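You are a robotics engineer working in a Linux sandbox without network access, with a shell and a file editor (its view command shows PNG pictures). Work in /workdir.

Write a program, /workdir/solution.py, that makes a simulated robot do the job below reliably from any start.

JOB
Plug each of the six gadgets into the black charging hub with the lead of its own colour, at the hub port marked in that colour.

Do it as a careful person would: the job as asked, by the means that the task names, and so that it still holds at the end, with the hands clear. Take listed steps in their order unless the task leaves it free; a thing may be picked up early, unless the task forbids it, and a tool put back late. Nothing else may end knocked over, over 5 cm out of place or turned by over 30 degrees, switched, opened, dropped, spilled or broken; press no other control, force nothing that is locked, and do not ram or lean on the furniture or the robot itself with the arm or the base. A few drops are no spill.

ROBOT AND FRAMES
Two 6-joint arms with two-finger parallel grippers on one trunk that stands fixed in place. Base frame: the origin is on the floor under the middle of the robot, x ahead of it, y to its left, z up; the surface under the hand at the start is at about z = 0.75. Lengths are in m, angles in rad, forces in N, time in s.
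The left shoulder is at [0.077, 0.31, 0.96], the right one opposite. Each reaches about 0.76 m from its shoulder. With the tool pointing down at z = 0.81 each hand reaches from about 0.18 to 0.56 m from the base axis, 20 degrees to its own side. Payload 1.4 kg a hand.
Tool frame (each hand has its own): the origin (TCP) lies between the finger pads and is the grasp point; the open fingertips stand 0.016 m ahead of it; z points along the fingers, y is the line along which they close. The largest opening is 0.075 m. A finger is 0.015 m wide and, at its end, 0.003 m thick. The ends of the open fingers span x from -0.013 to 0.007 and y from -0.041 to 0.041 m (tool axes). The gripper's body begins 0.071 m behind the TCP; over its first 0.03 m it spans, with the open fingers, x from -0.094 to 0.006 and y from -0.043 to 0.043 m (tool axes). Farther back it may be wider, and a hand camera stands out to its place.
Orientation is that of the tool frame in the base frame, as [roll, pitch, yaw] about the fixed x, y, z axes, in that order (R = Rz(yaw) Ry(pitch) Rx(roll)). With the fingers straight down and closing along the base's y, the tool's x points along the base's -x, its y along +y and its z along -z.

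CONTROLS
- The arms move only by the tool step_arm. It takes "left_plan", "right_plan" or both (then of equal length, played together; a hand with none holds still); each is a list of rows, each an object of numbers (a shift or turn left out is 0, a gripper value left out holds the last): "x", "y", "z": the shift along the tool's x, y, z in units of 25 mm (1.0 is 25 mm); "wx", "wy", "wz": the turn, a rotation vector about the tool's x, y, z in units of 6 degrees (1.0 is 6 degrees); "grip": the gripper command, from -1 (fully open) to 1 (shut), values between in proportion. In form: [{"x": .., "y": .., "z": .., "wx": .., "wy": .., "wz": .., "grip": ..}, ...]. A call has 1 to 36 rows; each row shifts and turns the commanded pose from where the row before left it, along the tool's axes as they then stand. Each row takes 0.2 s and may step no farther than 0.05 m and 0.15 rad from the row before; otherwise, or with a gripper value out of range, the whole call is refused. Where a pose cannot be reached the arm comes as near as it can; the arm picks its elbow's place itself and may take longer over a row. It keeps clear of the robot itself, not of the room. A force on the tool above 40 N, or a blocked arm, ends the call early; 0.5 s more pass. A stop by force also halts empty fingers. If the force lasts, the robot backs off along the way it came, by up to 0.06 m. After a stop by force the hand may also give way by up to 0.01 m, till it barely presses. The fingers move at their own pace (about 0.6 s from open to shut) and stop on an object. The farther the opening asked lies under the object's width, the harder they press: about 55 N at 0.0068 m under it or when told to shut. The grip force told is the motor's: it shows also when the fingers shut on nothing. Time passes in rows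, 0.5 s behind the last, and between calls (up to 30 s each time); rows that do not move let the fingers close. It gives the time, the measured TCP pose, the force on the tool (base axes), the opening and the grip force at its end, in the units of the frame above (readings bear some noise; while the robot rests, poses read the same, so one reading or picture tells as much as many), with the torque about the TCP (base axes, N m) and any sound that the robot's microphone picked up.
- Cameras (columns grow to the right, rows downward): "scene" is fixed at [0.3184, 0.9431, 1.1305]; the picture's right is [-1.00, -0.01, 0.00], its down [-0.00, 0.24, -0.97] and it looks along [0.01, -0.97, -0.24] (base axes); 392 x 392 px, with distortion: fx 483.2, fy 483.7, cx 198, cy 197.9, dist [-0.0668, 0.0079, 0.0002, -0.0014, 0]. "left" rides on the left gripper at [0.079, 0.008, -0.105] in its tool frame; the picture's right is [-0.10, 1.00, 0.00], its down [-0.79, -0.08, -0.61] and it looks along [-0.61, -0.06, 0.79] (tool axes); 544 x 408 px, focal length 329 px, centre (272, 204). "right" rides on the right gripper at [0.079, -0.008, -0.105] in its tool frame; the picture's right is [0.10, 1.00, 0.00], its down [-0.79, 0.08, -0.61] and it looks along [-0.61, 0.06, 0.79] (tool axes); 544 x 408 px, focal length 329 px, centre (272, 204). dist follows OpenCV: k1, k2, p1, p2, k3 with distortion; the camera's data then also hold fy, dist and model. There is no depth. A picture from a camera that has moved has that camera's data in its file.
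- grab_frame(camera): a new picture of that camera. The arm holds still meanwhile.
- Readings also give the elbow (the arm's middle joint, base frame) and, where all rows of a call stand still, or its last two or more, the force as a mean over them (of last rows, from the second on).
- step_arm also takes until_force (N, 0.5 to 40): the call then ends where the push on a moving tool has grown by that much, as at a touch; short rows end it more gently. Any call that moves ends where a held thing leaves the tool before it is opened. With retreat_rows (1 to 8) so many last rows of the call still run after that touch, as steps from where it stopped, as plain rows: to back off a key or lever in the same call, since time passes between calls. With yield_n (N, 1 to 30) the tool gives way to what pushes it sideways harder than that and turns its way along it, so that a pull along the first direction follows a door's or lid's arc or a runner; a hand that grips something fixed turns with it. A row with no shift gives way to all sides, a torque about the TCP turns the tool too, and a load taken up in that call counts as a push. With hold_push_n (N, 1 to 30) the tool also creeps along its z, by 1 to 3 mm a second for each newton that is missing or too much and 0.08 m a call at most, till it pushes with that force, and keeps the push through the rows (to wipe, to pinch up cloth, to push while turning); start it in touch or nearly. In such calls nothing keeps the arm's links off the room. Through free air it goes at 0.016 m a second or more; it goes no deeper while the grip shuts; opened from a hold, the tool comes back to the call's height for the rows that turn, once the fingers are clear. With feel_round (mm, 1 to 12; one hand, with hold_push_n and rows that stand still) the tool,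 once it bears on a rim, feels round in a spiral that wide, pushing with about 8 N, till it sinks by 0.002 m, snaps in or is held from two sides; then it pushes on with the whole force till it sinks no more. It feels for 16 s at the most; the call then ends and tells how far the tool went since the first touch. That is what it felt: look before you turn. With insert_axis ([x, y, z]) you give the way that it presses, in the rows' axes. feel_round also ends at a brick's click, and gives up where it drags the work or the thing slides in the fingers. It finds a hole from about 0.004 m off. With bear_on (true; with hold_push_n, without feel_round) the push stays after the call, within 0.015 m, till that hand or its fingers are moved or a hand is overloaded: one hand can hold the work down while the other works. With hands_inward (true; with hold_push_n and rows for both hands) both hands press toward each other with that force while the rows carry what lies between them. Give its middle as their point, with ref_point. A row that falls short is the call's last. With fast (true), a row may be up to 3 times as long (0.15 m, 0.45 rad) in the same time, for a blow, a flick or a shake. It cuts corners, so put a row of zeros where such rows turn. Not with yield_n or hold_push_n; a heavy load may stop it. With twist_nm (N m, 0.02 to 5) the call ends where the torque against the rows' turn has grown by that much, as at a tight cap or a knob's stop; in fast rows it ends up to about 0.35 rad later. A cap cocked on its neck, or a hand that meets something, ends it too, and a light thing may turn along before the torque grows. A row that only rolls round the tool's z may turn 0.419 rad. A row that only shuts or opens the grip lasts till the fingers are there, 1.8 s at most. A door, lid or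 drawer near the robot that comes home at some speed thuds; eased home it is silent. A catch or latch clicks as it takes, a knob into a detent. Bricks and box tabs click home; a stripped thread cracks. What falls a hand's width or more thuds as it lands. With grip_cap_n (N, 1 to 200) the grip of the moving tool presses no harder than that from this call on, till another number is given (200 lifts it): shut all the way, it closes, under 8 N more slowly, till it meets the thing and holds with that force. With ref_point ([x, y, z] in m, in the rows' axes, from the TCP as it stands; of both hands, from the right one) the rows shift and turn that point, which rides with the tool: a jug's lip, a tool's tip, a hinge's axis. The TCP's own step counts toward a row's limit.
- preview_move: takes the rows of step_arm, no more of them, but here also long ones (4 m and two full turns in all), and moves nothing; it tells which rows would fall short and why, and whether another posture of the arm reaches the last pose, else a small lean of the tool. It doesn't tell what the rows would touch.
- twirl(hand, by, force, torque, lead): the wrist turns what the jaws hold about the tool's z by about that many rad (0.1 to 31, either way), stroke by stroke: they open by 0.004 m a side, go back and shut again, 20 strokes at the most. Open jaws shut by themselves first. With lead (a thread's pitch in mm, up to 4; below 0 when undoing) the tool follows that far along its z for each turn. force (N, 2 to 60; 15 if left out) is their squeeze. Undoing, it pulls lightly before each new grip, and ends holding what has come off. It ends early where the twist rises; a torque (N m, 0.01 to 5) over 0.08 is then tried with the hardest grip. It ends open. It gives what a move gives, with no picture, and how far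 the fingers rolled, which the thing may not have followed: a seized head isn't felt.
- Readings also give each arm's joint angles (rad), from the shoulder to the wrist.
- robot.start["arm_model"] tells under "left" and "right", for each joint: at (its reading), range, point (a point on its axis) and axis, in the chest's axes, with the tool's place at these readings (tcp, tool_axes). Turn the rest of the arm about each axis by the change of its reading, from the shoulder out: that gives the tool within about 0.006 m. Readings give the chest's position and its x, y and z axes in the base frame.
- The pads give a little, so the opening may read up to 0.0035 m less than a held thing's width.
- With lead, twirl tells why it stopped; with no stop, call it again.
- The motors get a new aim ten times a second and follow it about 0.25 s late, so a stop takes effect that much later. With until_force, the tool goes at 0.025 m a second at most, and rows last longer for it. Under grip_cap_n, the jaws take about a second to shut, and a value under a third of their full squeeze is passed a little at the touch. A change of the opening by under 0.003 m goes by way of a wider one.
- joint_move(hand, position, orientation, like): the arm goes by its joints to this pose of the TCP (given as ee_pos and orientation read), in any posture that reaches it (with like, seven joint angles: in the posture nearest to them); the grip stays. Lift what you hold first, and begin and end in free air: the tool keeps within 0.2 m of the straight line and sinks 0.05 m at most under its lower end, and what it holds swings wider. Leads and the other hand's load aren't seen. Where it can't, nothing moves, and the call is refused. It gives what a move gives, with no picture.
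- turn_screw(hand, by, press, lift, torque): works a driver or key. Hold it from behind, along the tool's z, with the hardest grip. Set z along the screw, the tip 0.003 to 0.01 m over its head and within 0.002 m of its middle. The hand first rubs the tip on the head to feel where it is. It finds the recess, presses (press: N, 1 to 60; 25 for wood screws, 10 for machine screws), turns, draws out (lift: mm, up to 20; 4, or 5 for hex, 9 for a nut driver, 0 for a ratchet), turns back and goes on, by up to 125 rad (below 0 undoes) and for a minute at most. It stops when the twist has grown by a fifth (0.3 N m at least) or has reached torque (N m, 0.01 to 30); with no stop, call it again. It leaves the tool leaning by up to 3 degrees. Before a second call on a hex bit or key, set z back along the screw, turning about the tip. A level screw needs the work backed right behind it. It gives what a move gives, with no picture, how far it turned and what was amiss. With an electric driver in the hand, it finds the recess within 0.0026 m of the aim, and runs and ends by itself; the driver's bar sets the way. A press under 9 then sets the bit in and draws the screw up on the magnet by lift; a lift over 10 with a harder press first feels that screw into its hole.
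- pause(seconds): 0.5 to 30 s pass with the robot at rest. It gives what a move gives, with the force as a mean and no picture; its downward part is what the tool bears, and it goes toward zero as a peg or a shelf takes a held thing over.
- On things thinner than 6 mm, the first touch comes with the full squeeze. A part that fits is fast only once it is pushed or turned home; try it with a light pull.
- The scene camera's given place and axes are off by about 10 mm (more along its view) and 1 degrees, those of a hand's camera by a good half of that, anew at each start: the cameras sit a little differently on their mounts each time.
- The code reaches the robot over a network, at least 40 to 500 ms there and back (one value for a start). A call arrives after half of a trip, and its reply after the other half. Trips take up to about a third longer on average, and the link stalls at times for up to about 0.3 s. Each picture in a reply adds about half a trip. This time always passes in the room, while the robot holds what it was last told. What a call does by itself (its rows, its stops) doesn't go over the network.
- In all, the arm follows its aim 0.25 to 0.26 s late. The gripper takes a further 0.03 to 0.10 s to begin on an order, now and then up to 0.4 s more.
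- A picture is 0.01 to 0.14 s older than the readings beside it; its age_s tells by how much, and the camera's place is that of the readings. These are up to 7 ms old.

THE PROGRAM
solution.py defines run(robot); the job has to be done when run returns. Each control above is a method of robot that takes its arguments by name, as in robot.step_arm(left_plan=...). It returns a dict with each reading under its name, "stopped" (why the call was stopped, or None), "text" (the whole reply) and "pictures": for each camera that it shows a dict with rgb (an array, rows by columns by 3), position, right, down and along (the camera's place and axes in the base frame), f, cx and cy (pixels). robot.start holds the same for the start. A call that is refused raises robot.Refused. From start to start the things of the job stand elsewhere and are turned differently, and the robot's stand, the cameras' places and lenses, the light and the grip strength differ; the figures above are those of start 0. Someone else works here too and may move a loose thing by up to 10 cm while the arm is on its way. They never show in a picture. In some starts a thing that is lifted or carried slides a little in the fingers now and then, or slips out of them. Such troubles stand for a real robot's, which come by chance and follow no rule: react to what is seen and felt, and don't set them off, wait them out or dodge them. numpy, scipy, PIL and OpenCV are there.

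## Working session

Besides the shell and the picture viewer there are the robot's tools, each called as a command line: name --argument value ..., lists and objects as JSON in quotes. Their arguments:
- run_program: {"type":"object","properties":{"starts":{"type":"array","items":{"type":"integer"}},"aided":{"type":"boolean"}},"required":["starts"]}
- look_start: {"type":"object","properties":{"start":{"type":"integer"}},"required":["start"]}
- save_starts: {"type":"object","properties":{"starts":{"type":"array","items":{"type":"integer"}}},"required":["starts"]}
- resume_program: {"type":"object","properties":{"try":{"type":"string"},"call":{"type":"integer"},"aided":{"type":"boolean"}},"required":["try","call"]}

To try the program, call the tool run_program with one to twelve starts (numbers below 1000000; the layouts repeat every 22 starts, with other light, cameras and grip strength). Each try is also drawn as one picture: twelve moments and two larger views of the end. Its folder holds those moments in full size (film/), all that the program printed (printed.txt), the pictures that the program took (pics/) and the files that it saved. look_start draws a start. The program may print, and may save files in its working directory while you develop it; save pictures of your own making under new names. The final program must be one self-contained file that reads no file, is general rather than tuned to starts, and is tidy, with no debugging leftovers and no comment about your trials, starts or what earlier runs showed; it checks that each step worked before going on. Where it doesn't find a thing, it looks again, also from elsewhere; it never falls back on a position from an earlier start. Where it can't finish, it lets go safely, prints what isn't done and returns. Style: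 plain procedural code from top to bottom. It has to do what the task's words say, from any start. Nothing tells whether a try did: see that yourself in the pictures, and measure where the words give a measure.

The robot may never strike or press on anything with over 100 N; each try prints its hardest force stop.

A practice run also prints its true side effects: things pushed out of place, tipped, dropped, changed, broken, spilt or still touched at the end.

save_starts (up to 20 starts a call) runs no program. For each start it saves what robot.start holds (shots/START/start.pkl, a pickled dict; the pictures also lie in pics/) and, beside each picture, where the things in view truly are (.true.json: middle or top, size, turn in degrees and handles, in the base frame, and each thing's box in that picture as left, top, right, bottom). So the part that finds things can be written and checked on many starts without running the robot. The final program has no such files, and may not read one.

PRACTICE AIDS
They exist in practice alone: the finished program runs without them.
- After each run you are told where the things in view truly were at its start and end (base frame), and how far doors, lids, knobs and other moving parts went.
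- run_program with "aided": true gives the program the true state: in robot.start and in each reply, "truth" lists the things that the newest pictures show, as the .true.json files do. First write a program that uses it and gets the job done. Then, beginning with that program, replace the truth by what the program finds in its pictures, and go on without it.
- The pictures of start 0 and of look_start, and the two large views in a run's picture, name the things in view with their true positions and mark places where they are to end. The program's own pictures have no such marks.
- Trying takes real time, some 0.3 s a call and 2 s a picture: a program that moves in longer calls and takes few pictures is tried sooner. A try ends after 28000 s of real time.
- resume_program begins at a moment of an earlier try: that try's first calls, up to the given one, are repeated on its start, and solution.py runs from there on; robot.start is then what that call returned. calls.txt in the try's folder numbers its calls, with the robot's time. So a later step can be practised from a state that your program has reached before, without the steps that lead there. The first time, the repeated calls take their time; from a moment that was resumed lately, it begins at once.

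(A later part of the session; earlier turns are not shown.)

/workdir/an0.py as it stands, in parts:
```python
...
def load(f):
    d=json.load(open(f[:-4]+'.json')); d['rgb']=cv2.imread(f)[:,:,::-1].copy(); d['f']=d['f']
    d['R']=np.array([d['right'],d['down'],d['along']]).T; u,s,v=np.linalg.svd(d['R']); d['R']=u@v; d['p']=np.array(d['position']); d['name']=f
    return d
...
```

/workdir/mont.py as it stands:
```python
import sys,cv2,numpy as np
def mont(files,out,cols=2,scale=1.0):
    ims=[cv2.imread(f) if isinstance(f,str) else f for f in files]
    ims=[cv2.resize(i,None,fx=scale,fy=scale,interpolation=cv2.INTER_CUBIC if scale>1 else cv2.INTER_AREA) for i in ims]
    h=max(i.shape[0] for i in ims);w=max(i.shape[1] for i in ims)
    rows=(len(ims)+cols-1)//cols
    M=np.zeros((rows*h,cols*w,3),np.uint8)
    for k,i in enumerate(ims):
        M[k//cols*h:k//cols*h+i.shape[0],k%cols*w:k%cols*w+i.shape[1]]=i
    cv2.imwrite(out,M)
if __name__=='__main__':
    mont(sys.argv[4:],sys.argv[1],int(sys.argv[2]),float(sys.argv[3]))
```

run_program --starts '[443,449,440,445,448,450,451,452,453,456,457,458]' --aided false

```text
start 443: the program ran to its end; ended at 840 s after 538 calls; force stops 0; side effects: none; picture: runs/027_start443/film.png
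truly, at the start (base frame, m): blue lead middle [0.363, 0.041, 0.766]; blue usb plug middle [0.477, 0.016, 0.768], turned -90.0 degrees; blue small plug middle [0.477, 0.066, 0.768], turned -90.0 degrees; red lead middle [0.364, -0.179, 0.766]; red usb plug middle [0.479, -0.204, 0.768], turned -90.0 degrees; red small plug middle [0.477, -0.154, 0.768], turned -90.0 degrees; green lead middle [0.361, 0.371, 0.766]; green usb plug middle [0.475, 0.346, 0.768], turned -90.0 degrees; green small plug middle [0.475, 0.396, 0.768], turned -90.0 degrees; yellow lead middle [0.362, 0.151, 0.766]; yellow usb plug middle [0.476, 0.176, 0.768], turned -90.0 degrees; yellow small plug middle [0.476, 0.126, 0.768], turned -90.0 degrees; purple lead middle [0.362, 0.261, 0.766]; purple usb plug middle [0.476, 0.286, 0.768], turned -90.0 degrees; purple small plug middle [0.476, 0.236, 0.768], turned -90.0 degrees; white lead middle [0.364, -0.069, 0.766]
truly, at the end (base frame, m): blue lead middle [0.432, 0.27, 0.785]; blue usb plug middle [0.527, 0.146, 0.8], turned -89.0 degrees; blue small plug middle [0.526, 0.396, 0.801], turned -90.0 degrees; red lead middle [0.418, 0.251, 0.781]; red usb plug middle [0.527, 0.179, 0.801], turned -90.0 degrees; red small plug middle [0.525, 0.322, 0.801], turned -90.0 degrees; green lead middle [0.42, 0.163, 0.782]; green usb plug middle [0.528, 0.08, 0.801], turned -90.0 degrees; green small plug middle [0.526, 0.246, 0.801], turned -90.0 degrees; yellow lead middle [0.421, 0.029, 0.783]; yellow usb plug middle [0.528, 0.113, 0.801], turned -89.0 degrees; yellow small plug middle [0.527, -0.052, 0.801], turned -90.0 degrees; purple lead middle [0.419, -0.057, 0.782]; purple usb plug middle [0.529, 0.014, 0.801], turned -89.0 degrees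; purple small plug middle [0.528, -0.128, 0.801], turned -90.0 degrees; white lead middle [0.435, -0.078, 0.782]

start 449: the program ran to its end; ended at 833 s after 518 calls; force stops 0; side effects: none; picture: runs/027_start449/film.png
truly, at the start (base frame, m): blue lead middle [0.343, 0.038, 0.766]; blue usb plug middle [0.457, 0.016, 0.768], turned -89.0 degrees; blue small plug middle [0.456, 0.066, 0.768], turned -89.0 degrees; red lead middle [0.348, -0.182, 0.766]; red usb plug middle [0.463, -0.204, 0.768], turned -89.0 degrees; red small plug middle [0.46, -0.154, 0.768], turned -89.0 degrees; green lead middle [0.335, 0.368, 0.766]; green usb plug middle [0.449, 0.346, 0.768], turned -89.0 degrees; green small plug middle [0.449, 0.396, 0.768], turned -89.0 degrees; yellow lead middle [0.34, 0.148, 0.766]; yellow usb plug middle [0.454, 0.176, 0.768], turned -89.0 degrees; yellow small plug middle [0.453, 0.126, 0.768], turned -89.0 degrees; purple lead middle [0.337, 0.258, 0.766]; purple usb plug middle [0.451, 0.286, 0.768], turned -89.0 degrees; purple small plug middle [0.452, 0.236, 0.768], turned -89.0 degrees; white lead middle [0.345, -0.072, 0.766]
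truly, at the end (base frame, m): blue lead middle [0.408, 0.269, 0.786]; blue usb plug middle [0.505, 0.147, 0.801], turned -89.0 degrees; blue small plug middle [0.499, 0.397, 0.801], turned -89.0 degrees; red lead middle [0.394, 0.249, 0.781]; red usb plug middle [0.505, 0.18, 0.801], turned -89.0 degrees; red small plug middle [0.499, 0.322, 0.801], turned -89.0 degrees; green lead middle [0.398, 0.162, 0.782]; green usb plug middle [0.507, 0.081, 0.801], turned -89.0 degrees; green small plug middle [0.502, 0.248, 0.801], turned -89.0 degrees; yellow lead middle [0.401, 0.027, 0.783]; yellow usb plug middle [0.506, 0.114, 0.801], turned -88.0 degrees; yellow small plug middle [0.508, -0.053, 0.801], turned -89.0 degrees; purple lead middle [0.401, -0.058, 0.782]; purple usb plug middle [0.509, 0.015, 0.801], turned -88.0 degrees; purple small plug middle [0.511, -0.127, 0.801], turned -89.0 degrees; white lead middle [0.417, -0.079, 0.782]

start 440: the program ran to its end; ended at 930 s after 498 calls; force stops 0; side effects: none; picture: runs/027_start440/film.png
truly, at the start (base frame, m): blue lead middle [0.338, -0.072, 0.766]; blue usb plug middle [0.452, -0.096, 0.768], turned -89.0 degrees; blue small plug middle [0.452, -0.046, 0.768], turned -89.0 degrees; red lead middle [0.34, -0.293, 0.766]; red usb plug middle [0.454, -0.316, 0.768], turned -89.0 degrees; red small plug middle [0.453, -0.266, 0.768], turned -89.0 degrees; green lead middle [0.335, 0.257, 0.766]; green usb plug middle [0.449, 0.234, 0.768], turned -89.0 degrees; green small plug middle [0.449, 0.284, 0.768], turned -89.0 degrees; yellow lead middle [0.337, 0.037, 0.766]; yellow usb plug middle [0.451, 0.064, 0.768], turned -89.0 degrees; yellow small plug middle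 [0.45, 0.014, 0.768], turned -89.0 degrees; purple lead middle [0.335, 0.147, 0.766]; purple usb plug middle [0.45, 0.174, 0.768], turned -89.0 degrees; purple small plug middle [0.45, 0.124, 0.768], turned -89.0 degrees; white lead middle [0.339, -0.183, 0.766]
truly, at the end (base frame, m): blue lead middle [0.406, 0.158, 0.786]; blue usb plug middle [0.502, 0.034, 0.801], turned -90.0 degrees; blue small plug middle [0.499, 0.284, 0.801], turned -90.0 degrees; red lead middle [0.392, 0.137, 0.781]; red usb plug middle [0.502, 0.066, 0.801], turned -90.0 degrees; red small plug middle [0.499, 0.209, 0.801], turned -89.0 degrees; green lead middle [0.395, 0.051, 0.782]; green usb plug middle [0.503, -0.032, 0.801], turned -90.0 degrees; green small plug middle [0.5, 0.134, 0.801], turned -90.0 degrees; yellow lead middle [0.397, -0.085, 0.782]; yellow usb plug middle [0.502, 0.0, 0.801], turned -89.0 degrees; yellow small plug middle [0.503, -0.166, 0.801], turned -90.0 degrees; purple lead middle [0.395, -0.171, 0.782]; purple usb plug middle [0.503, -0.098, 0.801], turned -89.0 degrees; purple small plug middle [0.504, -0.241, 0.801], turned -90.0 degrees; white lead middle [0.411, -0.191, 0.782]

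start 445: the program ran to its end; ended at 845 s after 525 calls; force stops 0; side effects: none; picture: runs/027_start445/film.png
truly, at the start (base frame, m): blue lead middle [0.293, -0.071, 0.766]; blue usb plug middle [0.407, -0.096, 0.768], turned -90.0 degrees; blue small plug middle [0.408, -0.046, 0.768], turned -90.0 degrees; red lead middle [0.293, -0.291, 0.766]; red usb plug middle [0.408, -0.315, 0.768], turned -90.0 degrees; red small plug middle [0.407, -0.266, 0.768], turned -90.0 degrees; green lead middle [0.293, 0.259, 0.766]; green usb plug middle [0.407, 0.234, 0.768], turned -90.0 degrees; green small plug middle [0.407, 0.284, 0.768], turned -90.0 degrees; yellow lead middle [0.293, 0.039, 0.766]; yellow usb plug middle [0.407, 0.064, 0.768], turned -90.0 degrees; yellow small plug middle [0.406, 0.014, 0.768], turned -90.0 degrees; purple lead middle [0.293, 0.149, 0.766]; purple usb plug middle [0.407, 0.174, 0.768], turned -90.0 degrees; purple small plug middle [0.407, 0.124, 0.768], turned -90.0 degrees; white lead middle [0.293, -0.181, 0.766]
truly, at the end (base frame, m): blue lead middle [0.364, 0.16, 0.786]; blue usb plug middle [0.458, 0.033, 0.8], turned -90.0 degrees; blue small plug middle [0.457, 0.286, 0.801], turned -91.0 degrees; red lead middle [0.349, 0.138, 0.781]; red usb plug middle [0.458, 0.067, 0.801], turned -90.0 degrees; red small plug middle [0.455, 0.21, 0.801], turned -90.0 degrees; green lead middle [0.351, 0.052, 0.782]; green usb plug middle [0.458, -0.032, 0.801], turned -91.0 degrees; green small plug middle [0.457, 0.136, 0.801], turned -90.0 degrees; yellow lead middle [0.352, -0.084, 0.783]; yellow usb plug middle [0.458, 0.0, 0.801], turned -90.0 degrees; yellow small plug middle [0.457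, -0.165, 0.801], turned -90.0 degrees; purple lead middle [0.349, -0.168, 0.782]; purple usb plug middle [0.459, -0.098, 0.801], turned -89.0 degrees; purple small plug middle [0.458, -0.24, 0.801], turned -90.0 degrees; white lead middle [0.365, -0.189, 0.782]

start 448: the program ran to its end; ended at 1009 s after 507 calls; force stops 0; side effects: none; picture: runs/027_start448/film.png
truly, at the start (base frame, m): blue lead middle [0.307, 0.04, 0.766]; blue usb plug middle [0.419, 0.007, 0.768], turned -94.0 degrees; blue small plug middle [0.423, 0.056, 0.768], turned -94.0 degrees; red lead middle [0.291, -0.18, 0.766]; red usb plug middle [0.404, -0.213, 0.768], turned -94.0 degrees; red small plug middle [0.406, -0.163, 0.768], turned -94.0 degrees; green lead middle [0.329, 0.369, 0.766]; green usb plug middle [0.442, 0.336, 0.768], turned -94.0 degrees; green small plug middle [0.445, 0.386, 0.768], turned -94.0 degrees; yellow lead middle [0.314, 0.149, 0.766]; yellow usb plug middle [0.43, 0.166, 0.768], turned -94.0 degrees; yellow small plug middle [0.425, 0.116, 0.768], turned -94.0 degrees; purple lead middle [0.322, 0.259, 0.766]; purple usb plug middle [0.438, 0.276, 0.768], turned -94.0 degrees; purple small plug middle [0.434, 0.226, 0.768], turned -94.0 degrees; white lead middle [0.299, -0.07, 0.766]
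truly, at the end (base frame, m): blue lead middle [0.393, 0.264, 0.785]; blue usb plug middle [0.478, 0.132, 0.8], turned -94.0 degrees; blue small plug middle [0.495, 0.383, 0.801], turned -94.0 degrees; red lead middle [0.378, 0.245, 0.781]; red usb plug middle [0.481, 0.165, 0.801], turned -94.0 degrees; red small plug middle [0.49, 0.308, 0.801], turned -94.0 degrees; green lead middle [0.374, 0.158, 0.782]; green usb plug middle [0.474, 0.067, 0.801], turned -94.0 degrees; green small plug middle [0.486, 0.233, 0.801], turned -94.0 degrees; yellow lead middle [0.364, 0.023, 0.782]; yellow usb plug middle [0.476, 0.099, 0.801], turned -93.0 degrees; yellow small plug middle [0.464, -0.066, 0.801], turned -94.0 degrees; purple lead middle [0.356, -0.063, 0.782]; purple usb plug middle [0.47, 0.001, 0.801], turned -93.0 degrees; purple small plug middle [0.459, -0.142, 0.801], turned -95.0 degrees; white lead middle [0.369, -0.086, 0.782]

start 450: the program ran to its end; ended at 861 s after 506 calls; force stops 0; side effects: none; picture: runs/027_start450/film.png
truly, at the start (base frame, m): blue lead middle [0.305, 0.047, 0.766]; blue usb plug middle [0.417, 0.015, 0.768], turned -93.0 degrees; blue small plug middle [0.42, 0.065, 0.768], turned -93.0 degrees; red lead middle [0.292, -0.173, 0.766]; red usb plug middle [0.404, -0.204, 0.768], turned -93.0 degrees; red small plug middle [0.406, -0.154, 0.768], turned -93.0 degrees; green lead middle [0.324, 0.376, 0.766]; green usb plug middle [0.437, 0.345, 0.768], turned -93.0 degrees; green small plug middle [0.44, 0.395, 0.768], turned -93.0 degrees; yellow lead middle [0.311, 0.157, 0.766]; yellow usb plug middle [0.427, 0.175, 0.768], turned -93.0 degrees; yellow small plug middle [0.422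, 0.125, 0.768], turned -93.0 degrees; purple lead middle [0.317, 0.267, 0.766]; purple usb plug middle [0.433, 0.285, 0.768], turned -93.0 degrees; purple small plug middle [0.43, 0.235, 0.768], turned -93.0 degrees; white lead middle [0.298, -0.063, 0.766]
truly, at the end (base frame, m): blue lead middle [0.389, 0.273, 0.786]; blue usb plug middle [0.475, 0.142, 0.8], turned -93.0 degrees; blue small plug middle [0.49, 0.392, 0.801], turned -94.0 degrees; red lead middle [0.373, 0.253, 0.781]; red usb plug middle [0.478, 0.175, 0.8], turned -94.0 degrees; red small plug middle [0.485, 0.317, 0.801], turned -93.0 degrees; green lead middle [0.37, 0.166, 0.782]; green usb plug middle [0.472, 0.076, 0.8], turned -94.0 degrees; green small plug middle [0.481, 0.242, 0.801], turned -93.0 degrees; yellow lead middle [0.362, 0.031, 0.782]; yellow usb plug middle [0.474, 0.109, 0.801], turned -93.0 degrees; yellow small plug middle [0.463, -0.057, 0.801], turned -94.0 degrees; purple lead middle [0.355, -0.056, 0.782]; purple usb plug middle [0.468, 0.01, 0.801], turned -93.0 degrees; purple small plug middle [0.458, -0.134, 0.801], turned -94.0 degrees; white lead middle [0.369, -0.076, 0.782]

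start 451: the program ran to its end; ended at 763 s after 506 calls; force stops 0; side effects: none; picture: runs/027_start451/film.png
truly, at the start (base frame, m): blue lead middle [0.345, 0.041, 0.766]; blue usb plug middle [0.46, 0.019, 0.768], turned -89.0 degrees; blue small plug middle [0.459, 0.068, 0.768], turned -89.0 degrees; red lead middle [0.35, -0.179, 0.766]; red usb plug middle [0.465, -0.201, 0.768], turned -89.0 degrees; red small plug middle [0.463, -0.151, 0.768], turned -89.0 degrees; green lead middle [0.338, 0.371, 0.766]; green usb plug middle [0.452, 0.348, 0.768], turned -89.0 degrees; green small plug middle [0.451, 0.398, 0.768], turned -89.0 degrees; yellow lead middle [0.343, 0.151, 0.766]; yellow usb plug middle [0.456, 0.178, 0.768], turned -89.0 degrees; yellow small plug middle [0.456, 0.128, 0.768], turned -89.0 degrees; purple lead middle [0.34, 0.261, 0.766]; purple usb plug middle [0.454, 0.288, 0.768], turned -89.0 degrees; purple small plug middle [0.455, 0.238, 0.768], turned -89.0 degrees; white lead middle [0.348, -0.069, 0.766]
truly, at the end (base frame, m): blue lead middle [0.411, 0.273, 0.786]; blue usb plug middle [0.508, 0.149, 0.801], turned -89.0 degrees; blue small plug middle [0.502, 0.401, 0.801], turned -89.0 degrees; red lead middle [0.396, 0.252, 0.781]; red usb plug middle [0.506, 0.182, 0.8], turned -89.0 degrees; red small plug middle [0.503, 0.325, 0.801], turned -89.0 degrees; green lead middle [0.401, 0.164, 0.782]; green usb plug middle [0.51, 0.083, 0.801], turned -89.0 degrees; green small plug middle [0.505, 0.25, 0.801], turned -88.0 degrees; yellow lead middle [0.404, 0.03, 0.782]; yellow usb plug middle [0.509, 0.116, 0.801], turned -88.0 degrees; yellow small plug middle [0.511, -0.05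, 0.801], turned -89.0 degrees; purple lead middle [0.404, -0.057, 0.782]; purple usb plug middle [0.511, 0.017, 0.801], turned -89.0 degrees; purple small plug middle [0.514, -0.126, 0.801], turned -89.0 degrees; white lead middle [0.42, -0.076, 0.782]

start 452: the program ran to its end; ended at 993 s after 541 calls; force stops 0; side effects: none; picture: runs/027_start452/film.png
truly, at the start (base frame, m): blue lead middle [0.301, -0.12, 0.766]; blue usb plug middle [0.416, -0.137, 0.768], turned -86.0 degrees; blue small plug middle [0.413, -0.087, 0.768], turned -86.0 degrees; red lead middle [0.315, -0.339, 0.766]; red usb plug middle [0.431, -0.357, 0.768], turned -86.0 degrees; red small plug middle [0.426, -0.307, 0.768], turned -86.0 degrees; green lead middle [0.279, 0.21, 0.766]; green usb plug middle [0.395, 0.192, 0.768], turned -86.0 degrees; green small plug middle [0.392, 0.242, 0.768], turned -86.0 degrees; yellow lead middle [0.293, -0.01, 0.766]; yellow usb plug middle [0.406, 0.022, 0.768], turned -86.0 degrees; yellow small plug middle [0.408, -0.028, 0.768], turned -86.0 degrees; purple lead middle [0.286, 0.1, 0.766]; purple usb plug middle [0.399, 0.132, 0.768], turned -86.0 degrees; purple small plug middle [0.402, 0.082, 0.768], turned -86.0 degrees; white lead middle [0.308, -0.23, 0.766]
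truly, at the end (base frame, m): blue lead middle [0.357, 0.115, 0.785]; blue usb plug middle [0.459, -0.005, 0.8], turned -86.0 degrees; blue small plug middle [0.442, 0.246, 0.801], turned -87.0 degrees; red lead middle [0.343, 0.093, 0.781]; red usb plug middle [0.457, 0.028, 0.801], turned -86.0 degrees; red small plug middle [0.445, 0.171, 0.801], turned -86.0 degrees; green lead middle [0.351, 0.007, 0.781]; green usb plug middle [0.463, -0.07, 0.801], turned -87.0 degrees; green small plug middle [0.451, 0.097, 0.801], turned -86.0 degrees; yellow lead middle [0.359, -0.129, 0.782]; yellow usb plug middle [0.461, -0.038, 0.801], turned -86.0 degrees; yellow small plug middle [0.469, -0.204, 0.801], turned -86.0 degrees; purple lead middle [0.363, -0.214, 0.782]; purple usb plug middle [0.468, -0.136, 0.801], turned -86.0 degrees; purple small plug middle [0.477, -0.279, 0.801], turned -87.0 degrees; white lead middle [0.38, -0.234, 0.782]

start 453: the program ran to its end; ended at 856 s after 512 calls; force stops 0; side effects: none; picture: runs/027_start453/film.png
truly, at the start (base frame, m): blue lead middle [0.312, 0.085, 0.766]; blue usb plug middle [0.425, 0.054, 0.768], turned -93.0 degrees; blue small plug middle [0.428, 0.104, 0.768], turned -93.0 degrees; red lead middle [0.3, -0.135, 0.766]; red usb plug middle [0.413, -0.166, 0.768], turned -93.0 degrees; red small plug middle [0.415, -0.116, 0.768], turned -93.0 degrees; green lead middle [0.33, 0.414, 0.766]; green usb plug middle [0.442, 0.383, 0.768], turned -93.0 degrees; green small plug middle [0.445, 0.433, 0.768], turned -93.0 degrees; yellow lead middle [0.318, 0.195, 0.766]; yellow usb plug middle [0.433, 0.214, 0.768], turned -93.0 degrees; yellow small plug middle [0.429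, 0.164, 0.768], turned -93.0 degrees; purple lead middle [0.323, 0.304, 0.766]; purple usb plug middle [0.439, 0.323, 0.768], turned -93.0 degrees; purple small plug middle [0.437, 0.273, 0.768], turned -93.0 degrees; white lead middle [0.306, -0.025, 0.766]
truly, at the end (base frame, m): blue lead middle [0.395, 0.31, 0.785]; blue usb plug middle [0.482, 0.18, 0.8], turned -93.0 degrees; blue small plug middle [0.495, 0.431, 0.801], turned -93.0 degrees; red lead middle [0.379, 0.291, 0.781]; red usb plug middle [0.484, 0.213, 0.8], turned -93.0 degrees; red small plug middle [0.49, 0.356, 0.801], turned -93.0 degrees; green lead middle [0.377, 0.204, 0.782]; green usb plug middle [0.479, 0.114, 0.801], turned -93.0 degrees; green small plug middle [0.487, 0.281, 0.801], turned -93.0 degrees; yellow lead middle [0.37, 0.069, 0.783]; yellow usb plug middle [0.48, 0.147, 0.801], turned -93.0 degrees; yellow small plug middle [0.471, -0.019, 0.801], turned -93.0 degrees; purple lead middle [0.363, -0.016, 0.783]; purple usb plug middle [0.476, 0.049, 0.801], turned -93.0 degrees; purple small plug middle [0.467, -0.094, 0.801], turned -94.0 degrees; white lead middle [0.377, -0.038, 0.782]

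start 456: the program ran to its end; ended at 854 s after 517 calls; force stops 0; side effects: none; picture: runs/027_start456/film.png
truly, at the start (base frame, m): blue lead middle [0.294, 0.09, 0.766]; blue usb plug middle [0.407, 0.059, 0.768], turned -93.0 degrees; blue small plug middle [0.41, 0.109, 0.768], turned -93.0 degrees; red lead middle [0.283, -0.13, 0.766]; red usb plug middle [0.396, -0.161, 0.768], turned -93.0 degrees; red small plug middle [0.397, -0.111, 0.768], turned -93.0 degrees; green lead middle [0.312, 0.42, 0.766]; green usb plug middle [0.424, 0.389, 0.768], turned -93.0 degrees; green small plug middle [0.427, 0.439, 0.768], turned -93.0 degrees; yellow lead middle [0.3, 0.2, 0.766]; yellow usb plug middle [0.416, 0.219, 0.768], turned -93.0 degrees; yellow small plug middle [0.412, 0.169, 0.768], turned -93.0 degrees; purple lead middle [0.306, 0.31, 0.766]; purple usb plug middle [0.421, 0.329, 0.768], turned -93.0 degrees; purple small plug middle [0.419, 0.279, 0.768], turned -93.0 degrees; white lead middle [0.289, -0.02, 0.766]
truly, at the end (base frame, m): blue lead middle [0.377, 0.316, 0.785]; blue usb plug middle [0.464, 0.186, 0.8], turned -93.0 degrees; blue small plug middle [0.477, 0.437, 0.801], turned -93.0 degrees; red lead middle [0.362, 0.296, 0.781]; red usb plug middle [0.466, 0.219, 0.801], turned -93.0 degrees; red small plug middle [0.472, 0.361, 0.801], turned -93.0 degrees; green lead middle [0.359, 0.209, 0.781]; green usb plug middle [0.461, 0.12, 0.801], turned -93.0 degrees; green small plug middle [0.469, 0.287, 0.801], turned -93.0 degrees; yellow lead middle [0.352, 0.074, 0.782]; yellow usb plug middle [0.462, 0.152, 0.801], turned -90.0 degrees; yellow small plug middle [0.453, -0.013, 0.801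], turned -93.0 degrees; purple lead middle [0.345, -0.011, 0.782]; purple usb plug middle [0.458, 0.054, 0.801], turned -93.0 degrees; purple small plug middle [0.45, -0.089, 0.801], turned -94.0 degrees; white lead middle [0.36, -0.033, 0.782]

start 457: the program ran to its end; ended at 835 s after 526 calls; force stops 0; side effects: none; picture: runs/027_start457/film.png
truly, at the start (base frame, m): blue lead middle [0.364, -0.023, 0.766]; blue usb plug middle [0.479, -0.047, 0.768], turned -90.0 degrees; blue small plug middle [0.479, 0.003, 0.768], turned -90.0 degrees; red lead middle [0.366, -0.243, 0.766]; red usb plug middle [0.48, -0.267, 0.768], turned -90.0 degrees; red small plug middle [0.479, -0.217, 0.768], turned -90.0 degrees; green lead middle [0.362, 0.307, 0.766]; green usb plug middle [0.477, 0.283, 0.768], turned -90.0 degrees; green small plug middle [0.477, 0.333, 0.768], turned -90.0 degrees; yellow lead middle [0.363, 0.087, 0.766]; yellow usb plug middle [0.478, 0.113, 0.768], turned -90.0 degrees; yellow small plug middle [0.477, 0.063, 0.768], turned -90.0 degrees; purple lead middle [0.363, 0.197, 0.766]; purple usb plug middle [0.477, 0.223, 0.768], turned -90.0 degrees; purple small plug middle [0.478, 0.173, 0.768], turned -90.0 degrees; white lead middle [0.365, -0.133, 0.766]
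truly, at the end (base frame, m): blue lead middle [0.434, 0.208, 0.785]; blue usb plug middle [0.529, 0.082, 0.8], turned -90.0 degrees; blue small plug middle [0.527, 0.334, 0.801], turned -90.0 degrees; red lead middle [0.419, 0.186, 0.781]; red usb plug middle [0.529, 0.115, 0.801], turned -90.0 degrees; red small plug middle [0.526, 0.258, 0.801], turned -90.0 degrees; green lead middle [0.422, 0.1, 0.781]; green usb plug middle [0.529, 0.017, 0.801], turned -90.0 degrees; green small plug middle [0.528, 0.183, 0.801], turned -90.0 degrees; yellow lead middle [0.422, -0.035, 0.782]; yellow usb plug middle [0.529, 0.049, 0.801], turned -89.0 degrees; yellow small plug middle [0.528, -0.117, 0.801], turned -90.0 degrees; purple lead middle [0.421, -0.12, 0.782]; purple usb plug middle [0.53, -0.049, 0.801], turned -89.0 degrees; purple small plug middle [0.531, -0.191, 0.801], turned -90.0 degrees; white lead middle [0.437, -0.141, 0.782]

start 458: the program ran to its end; ended at 1010 s after 535 calls; force stops 0; side effects: none; picture: runs/027_start458/film.png
truly, at the start (base frame, m): blue lead middle [0.291, -0.057, 0.766]; blue usb plug middle [0.406, -0.082, 0.768], turned -90.0 degrees; blue small plug middle [0.406, -0.032, 0.768], turned -90.0 degrees; red lead middle [0.293, -0.278, 0.766]; red usb plug middle [0.407, -0.302, 0.768], turned -90.0 degrees; red small plug middle [0.406, -0.252, 0.768], turned -90.0 degrees; green lead middle [0.289, 0.273, 0.766]; green usb plug middle [0.403, 0.248, 0.768], turned -90.0 degrees; green small plug middle [0.403, 0.298, 0.768], turned -90.0 degrees; yellow lead middle [0.29, 0.053, 0.766]; yellow usb plug middle [0.405, 0.078, 0.768], turned -90.0 degrees; yellow small plug middle [0.404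, 0.028, 0.768], turned -90.0 degrees; purple lead middle [0.289, 0.163, 0.766]; purple usb plug middle [0.404, 0.188, 0.768], turned -90.0 degrees; purple small plug middle [0.404, 0.138, 0.768], turned -90.0 degrees; white lead middle [0.292, -0.167, 0.766]
truly, at the end (base frame, m): blue lead middle [0.36, 0.173, 0.786]; blue usb plug middle [0.456, 0.049, 0.8], turned -90.0 degrees; blue small plug middle [0.453, 0.299, 0.801], turned -90.0 degrees; red lead middle [0.346, 0.153, 0.781]; red usb plug middle [0.456, 0.082, 0.801], turned -90.0 degrees; red small plug middle [0.452, 0.224, 0.801], turned -90.0 degrees; green lead middle [0.349, 0.066, 0.782]; green usb plug middle [0.456, -0.017, 0.801], turned -90.0 degrees; green small plug middle [0.454, 0.149, 0.801], turned -90.0 degrees; yellow lead middle [0.349, -0.07, 0.782]; yellow usb plug middle [0.455, 0.015, 0.801], turned -87.0 degrees; yellow small plug middle [0.455, -0.151, 0.801], turned -90.0 degrees; purple lead middle [0.348, -0.155, 0.782]; purple usb plug middle [0.457, -0.083, 0.801], turned -89.0 degrees; purple small plug middle [0.457, -0.227, 0.801], turned -90.0 degrees; white lead middle [0.363, -0.173, 0.782]
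```

```bash
cd /workdir && cp solution.py good_027.py && cat > q6.py <<'E'
import glob,json,os,sys,numpy as np,cv2
from mont import mont
T=[]
for run in sorted(glob.glob('runs/%s_*'%sys.argv[1])):
    fs=sorted(glob.glob(run+'/pics/*.png'),key=lambda f:int(os.path.basename(f).split('_')[0]))[-4:]
    f=sorted(fs,key=lambda f:json.load(open(f[:-3]+'json'))['position'][1])
    a,b=(cv2.imread(x)[::-1,::-1][130:330] for x in f[:2])
    im=np.hstack([b[:,:400],a[:,170:430]]).copy(); cv2.putText(im,run[-3:],(5,192),0,.8,(255,255,255),2); T.append(im)
mont(T,'v/p.png',2,1.1)
E
python3 q6.py 027
```

```text
(no output)
```

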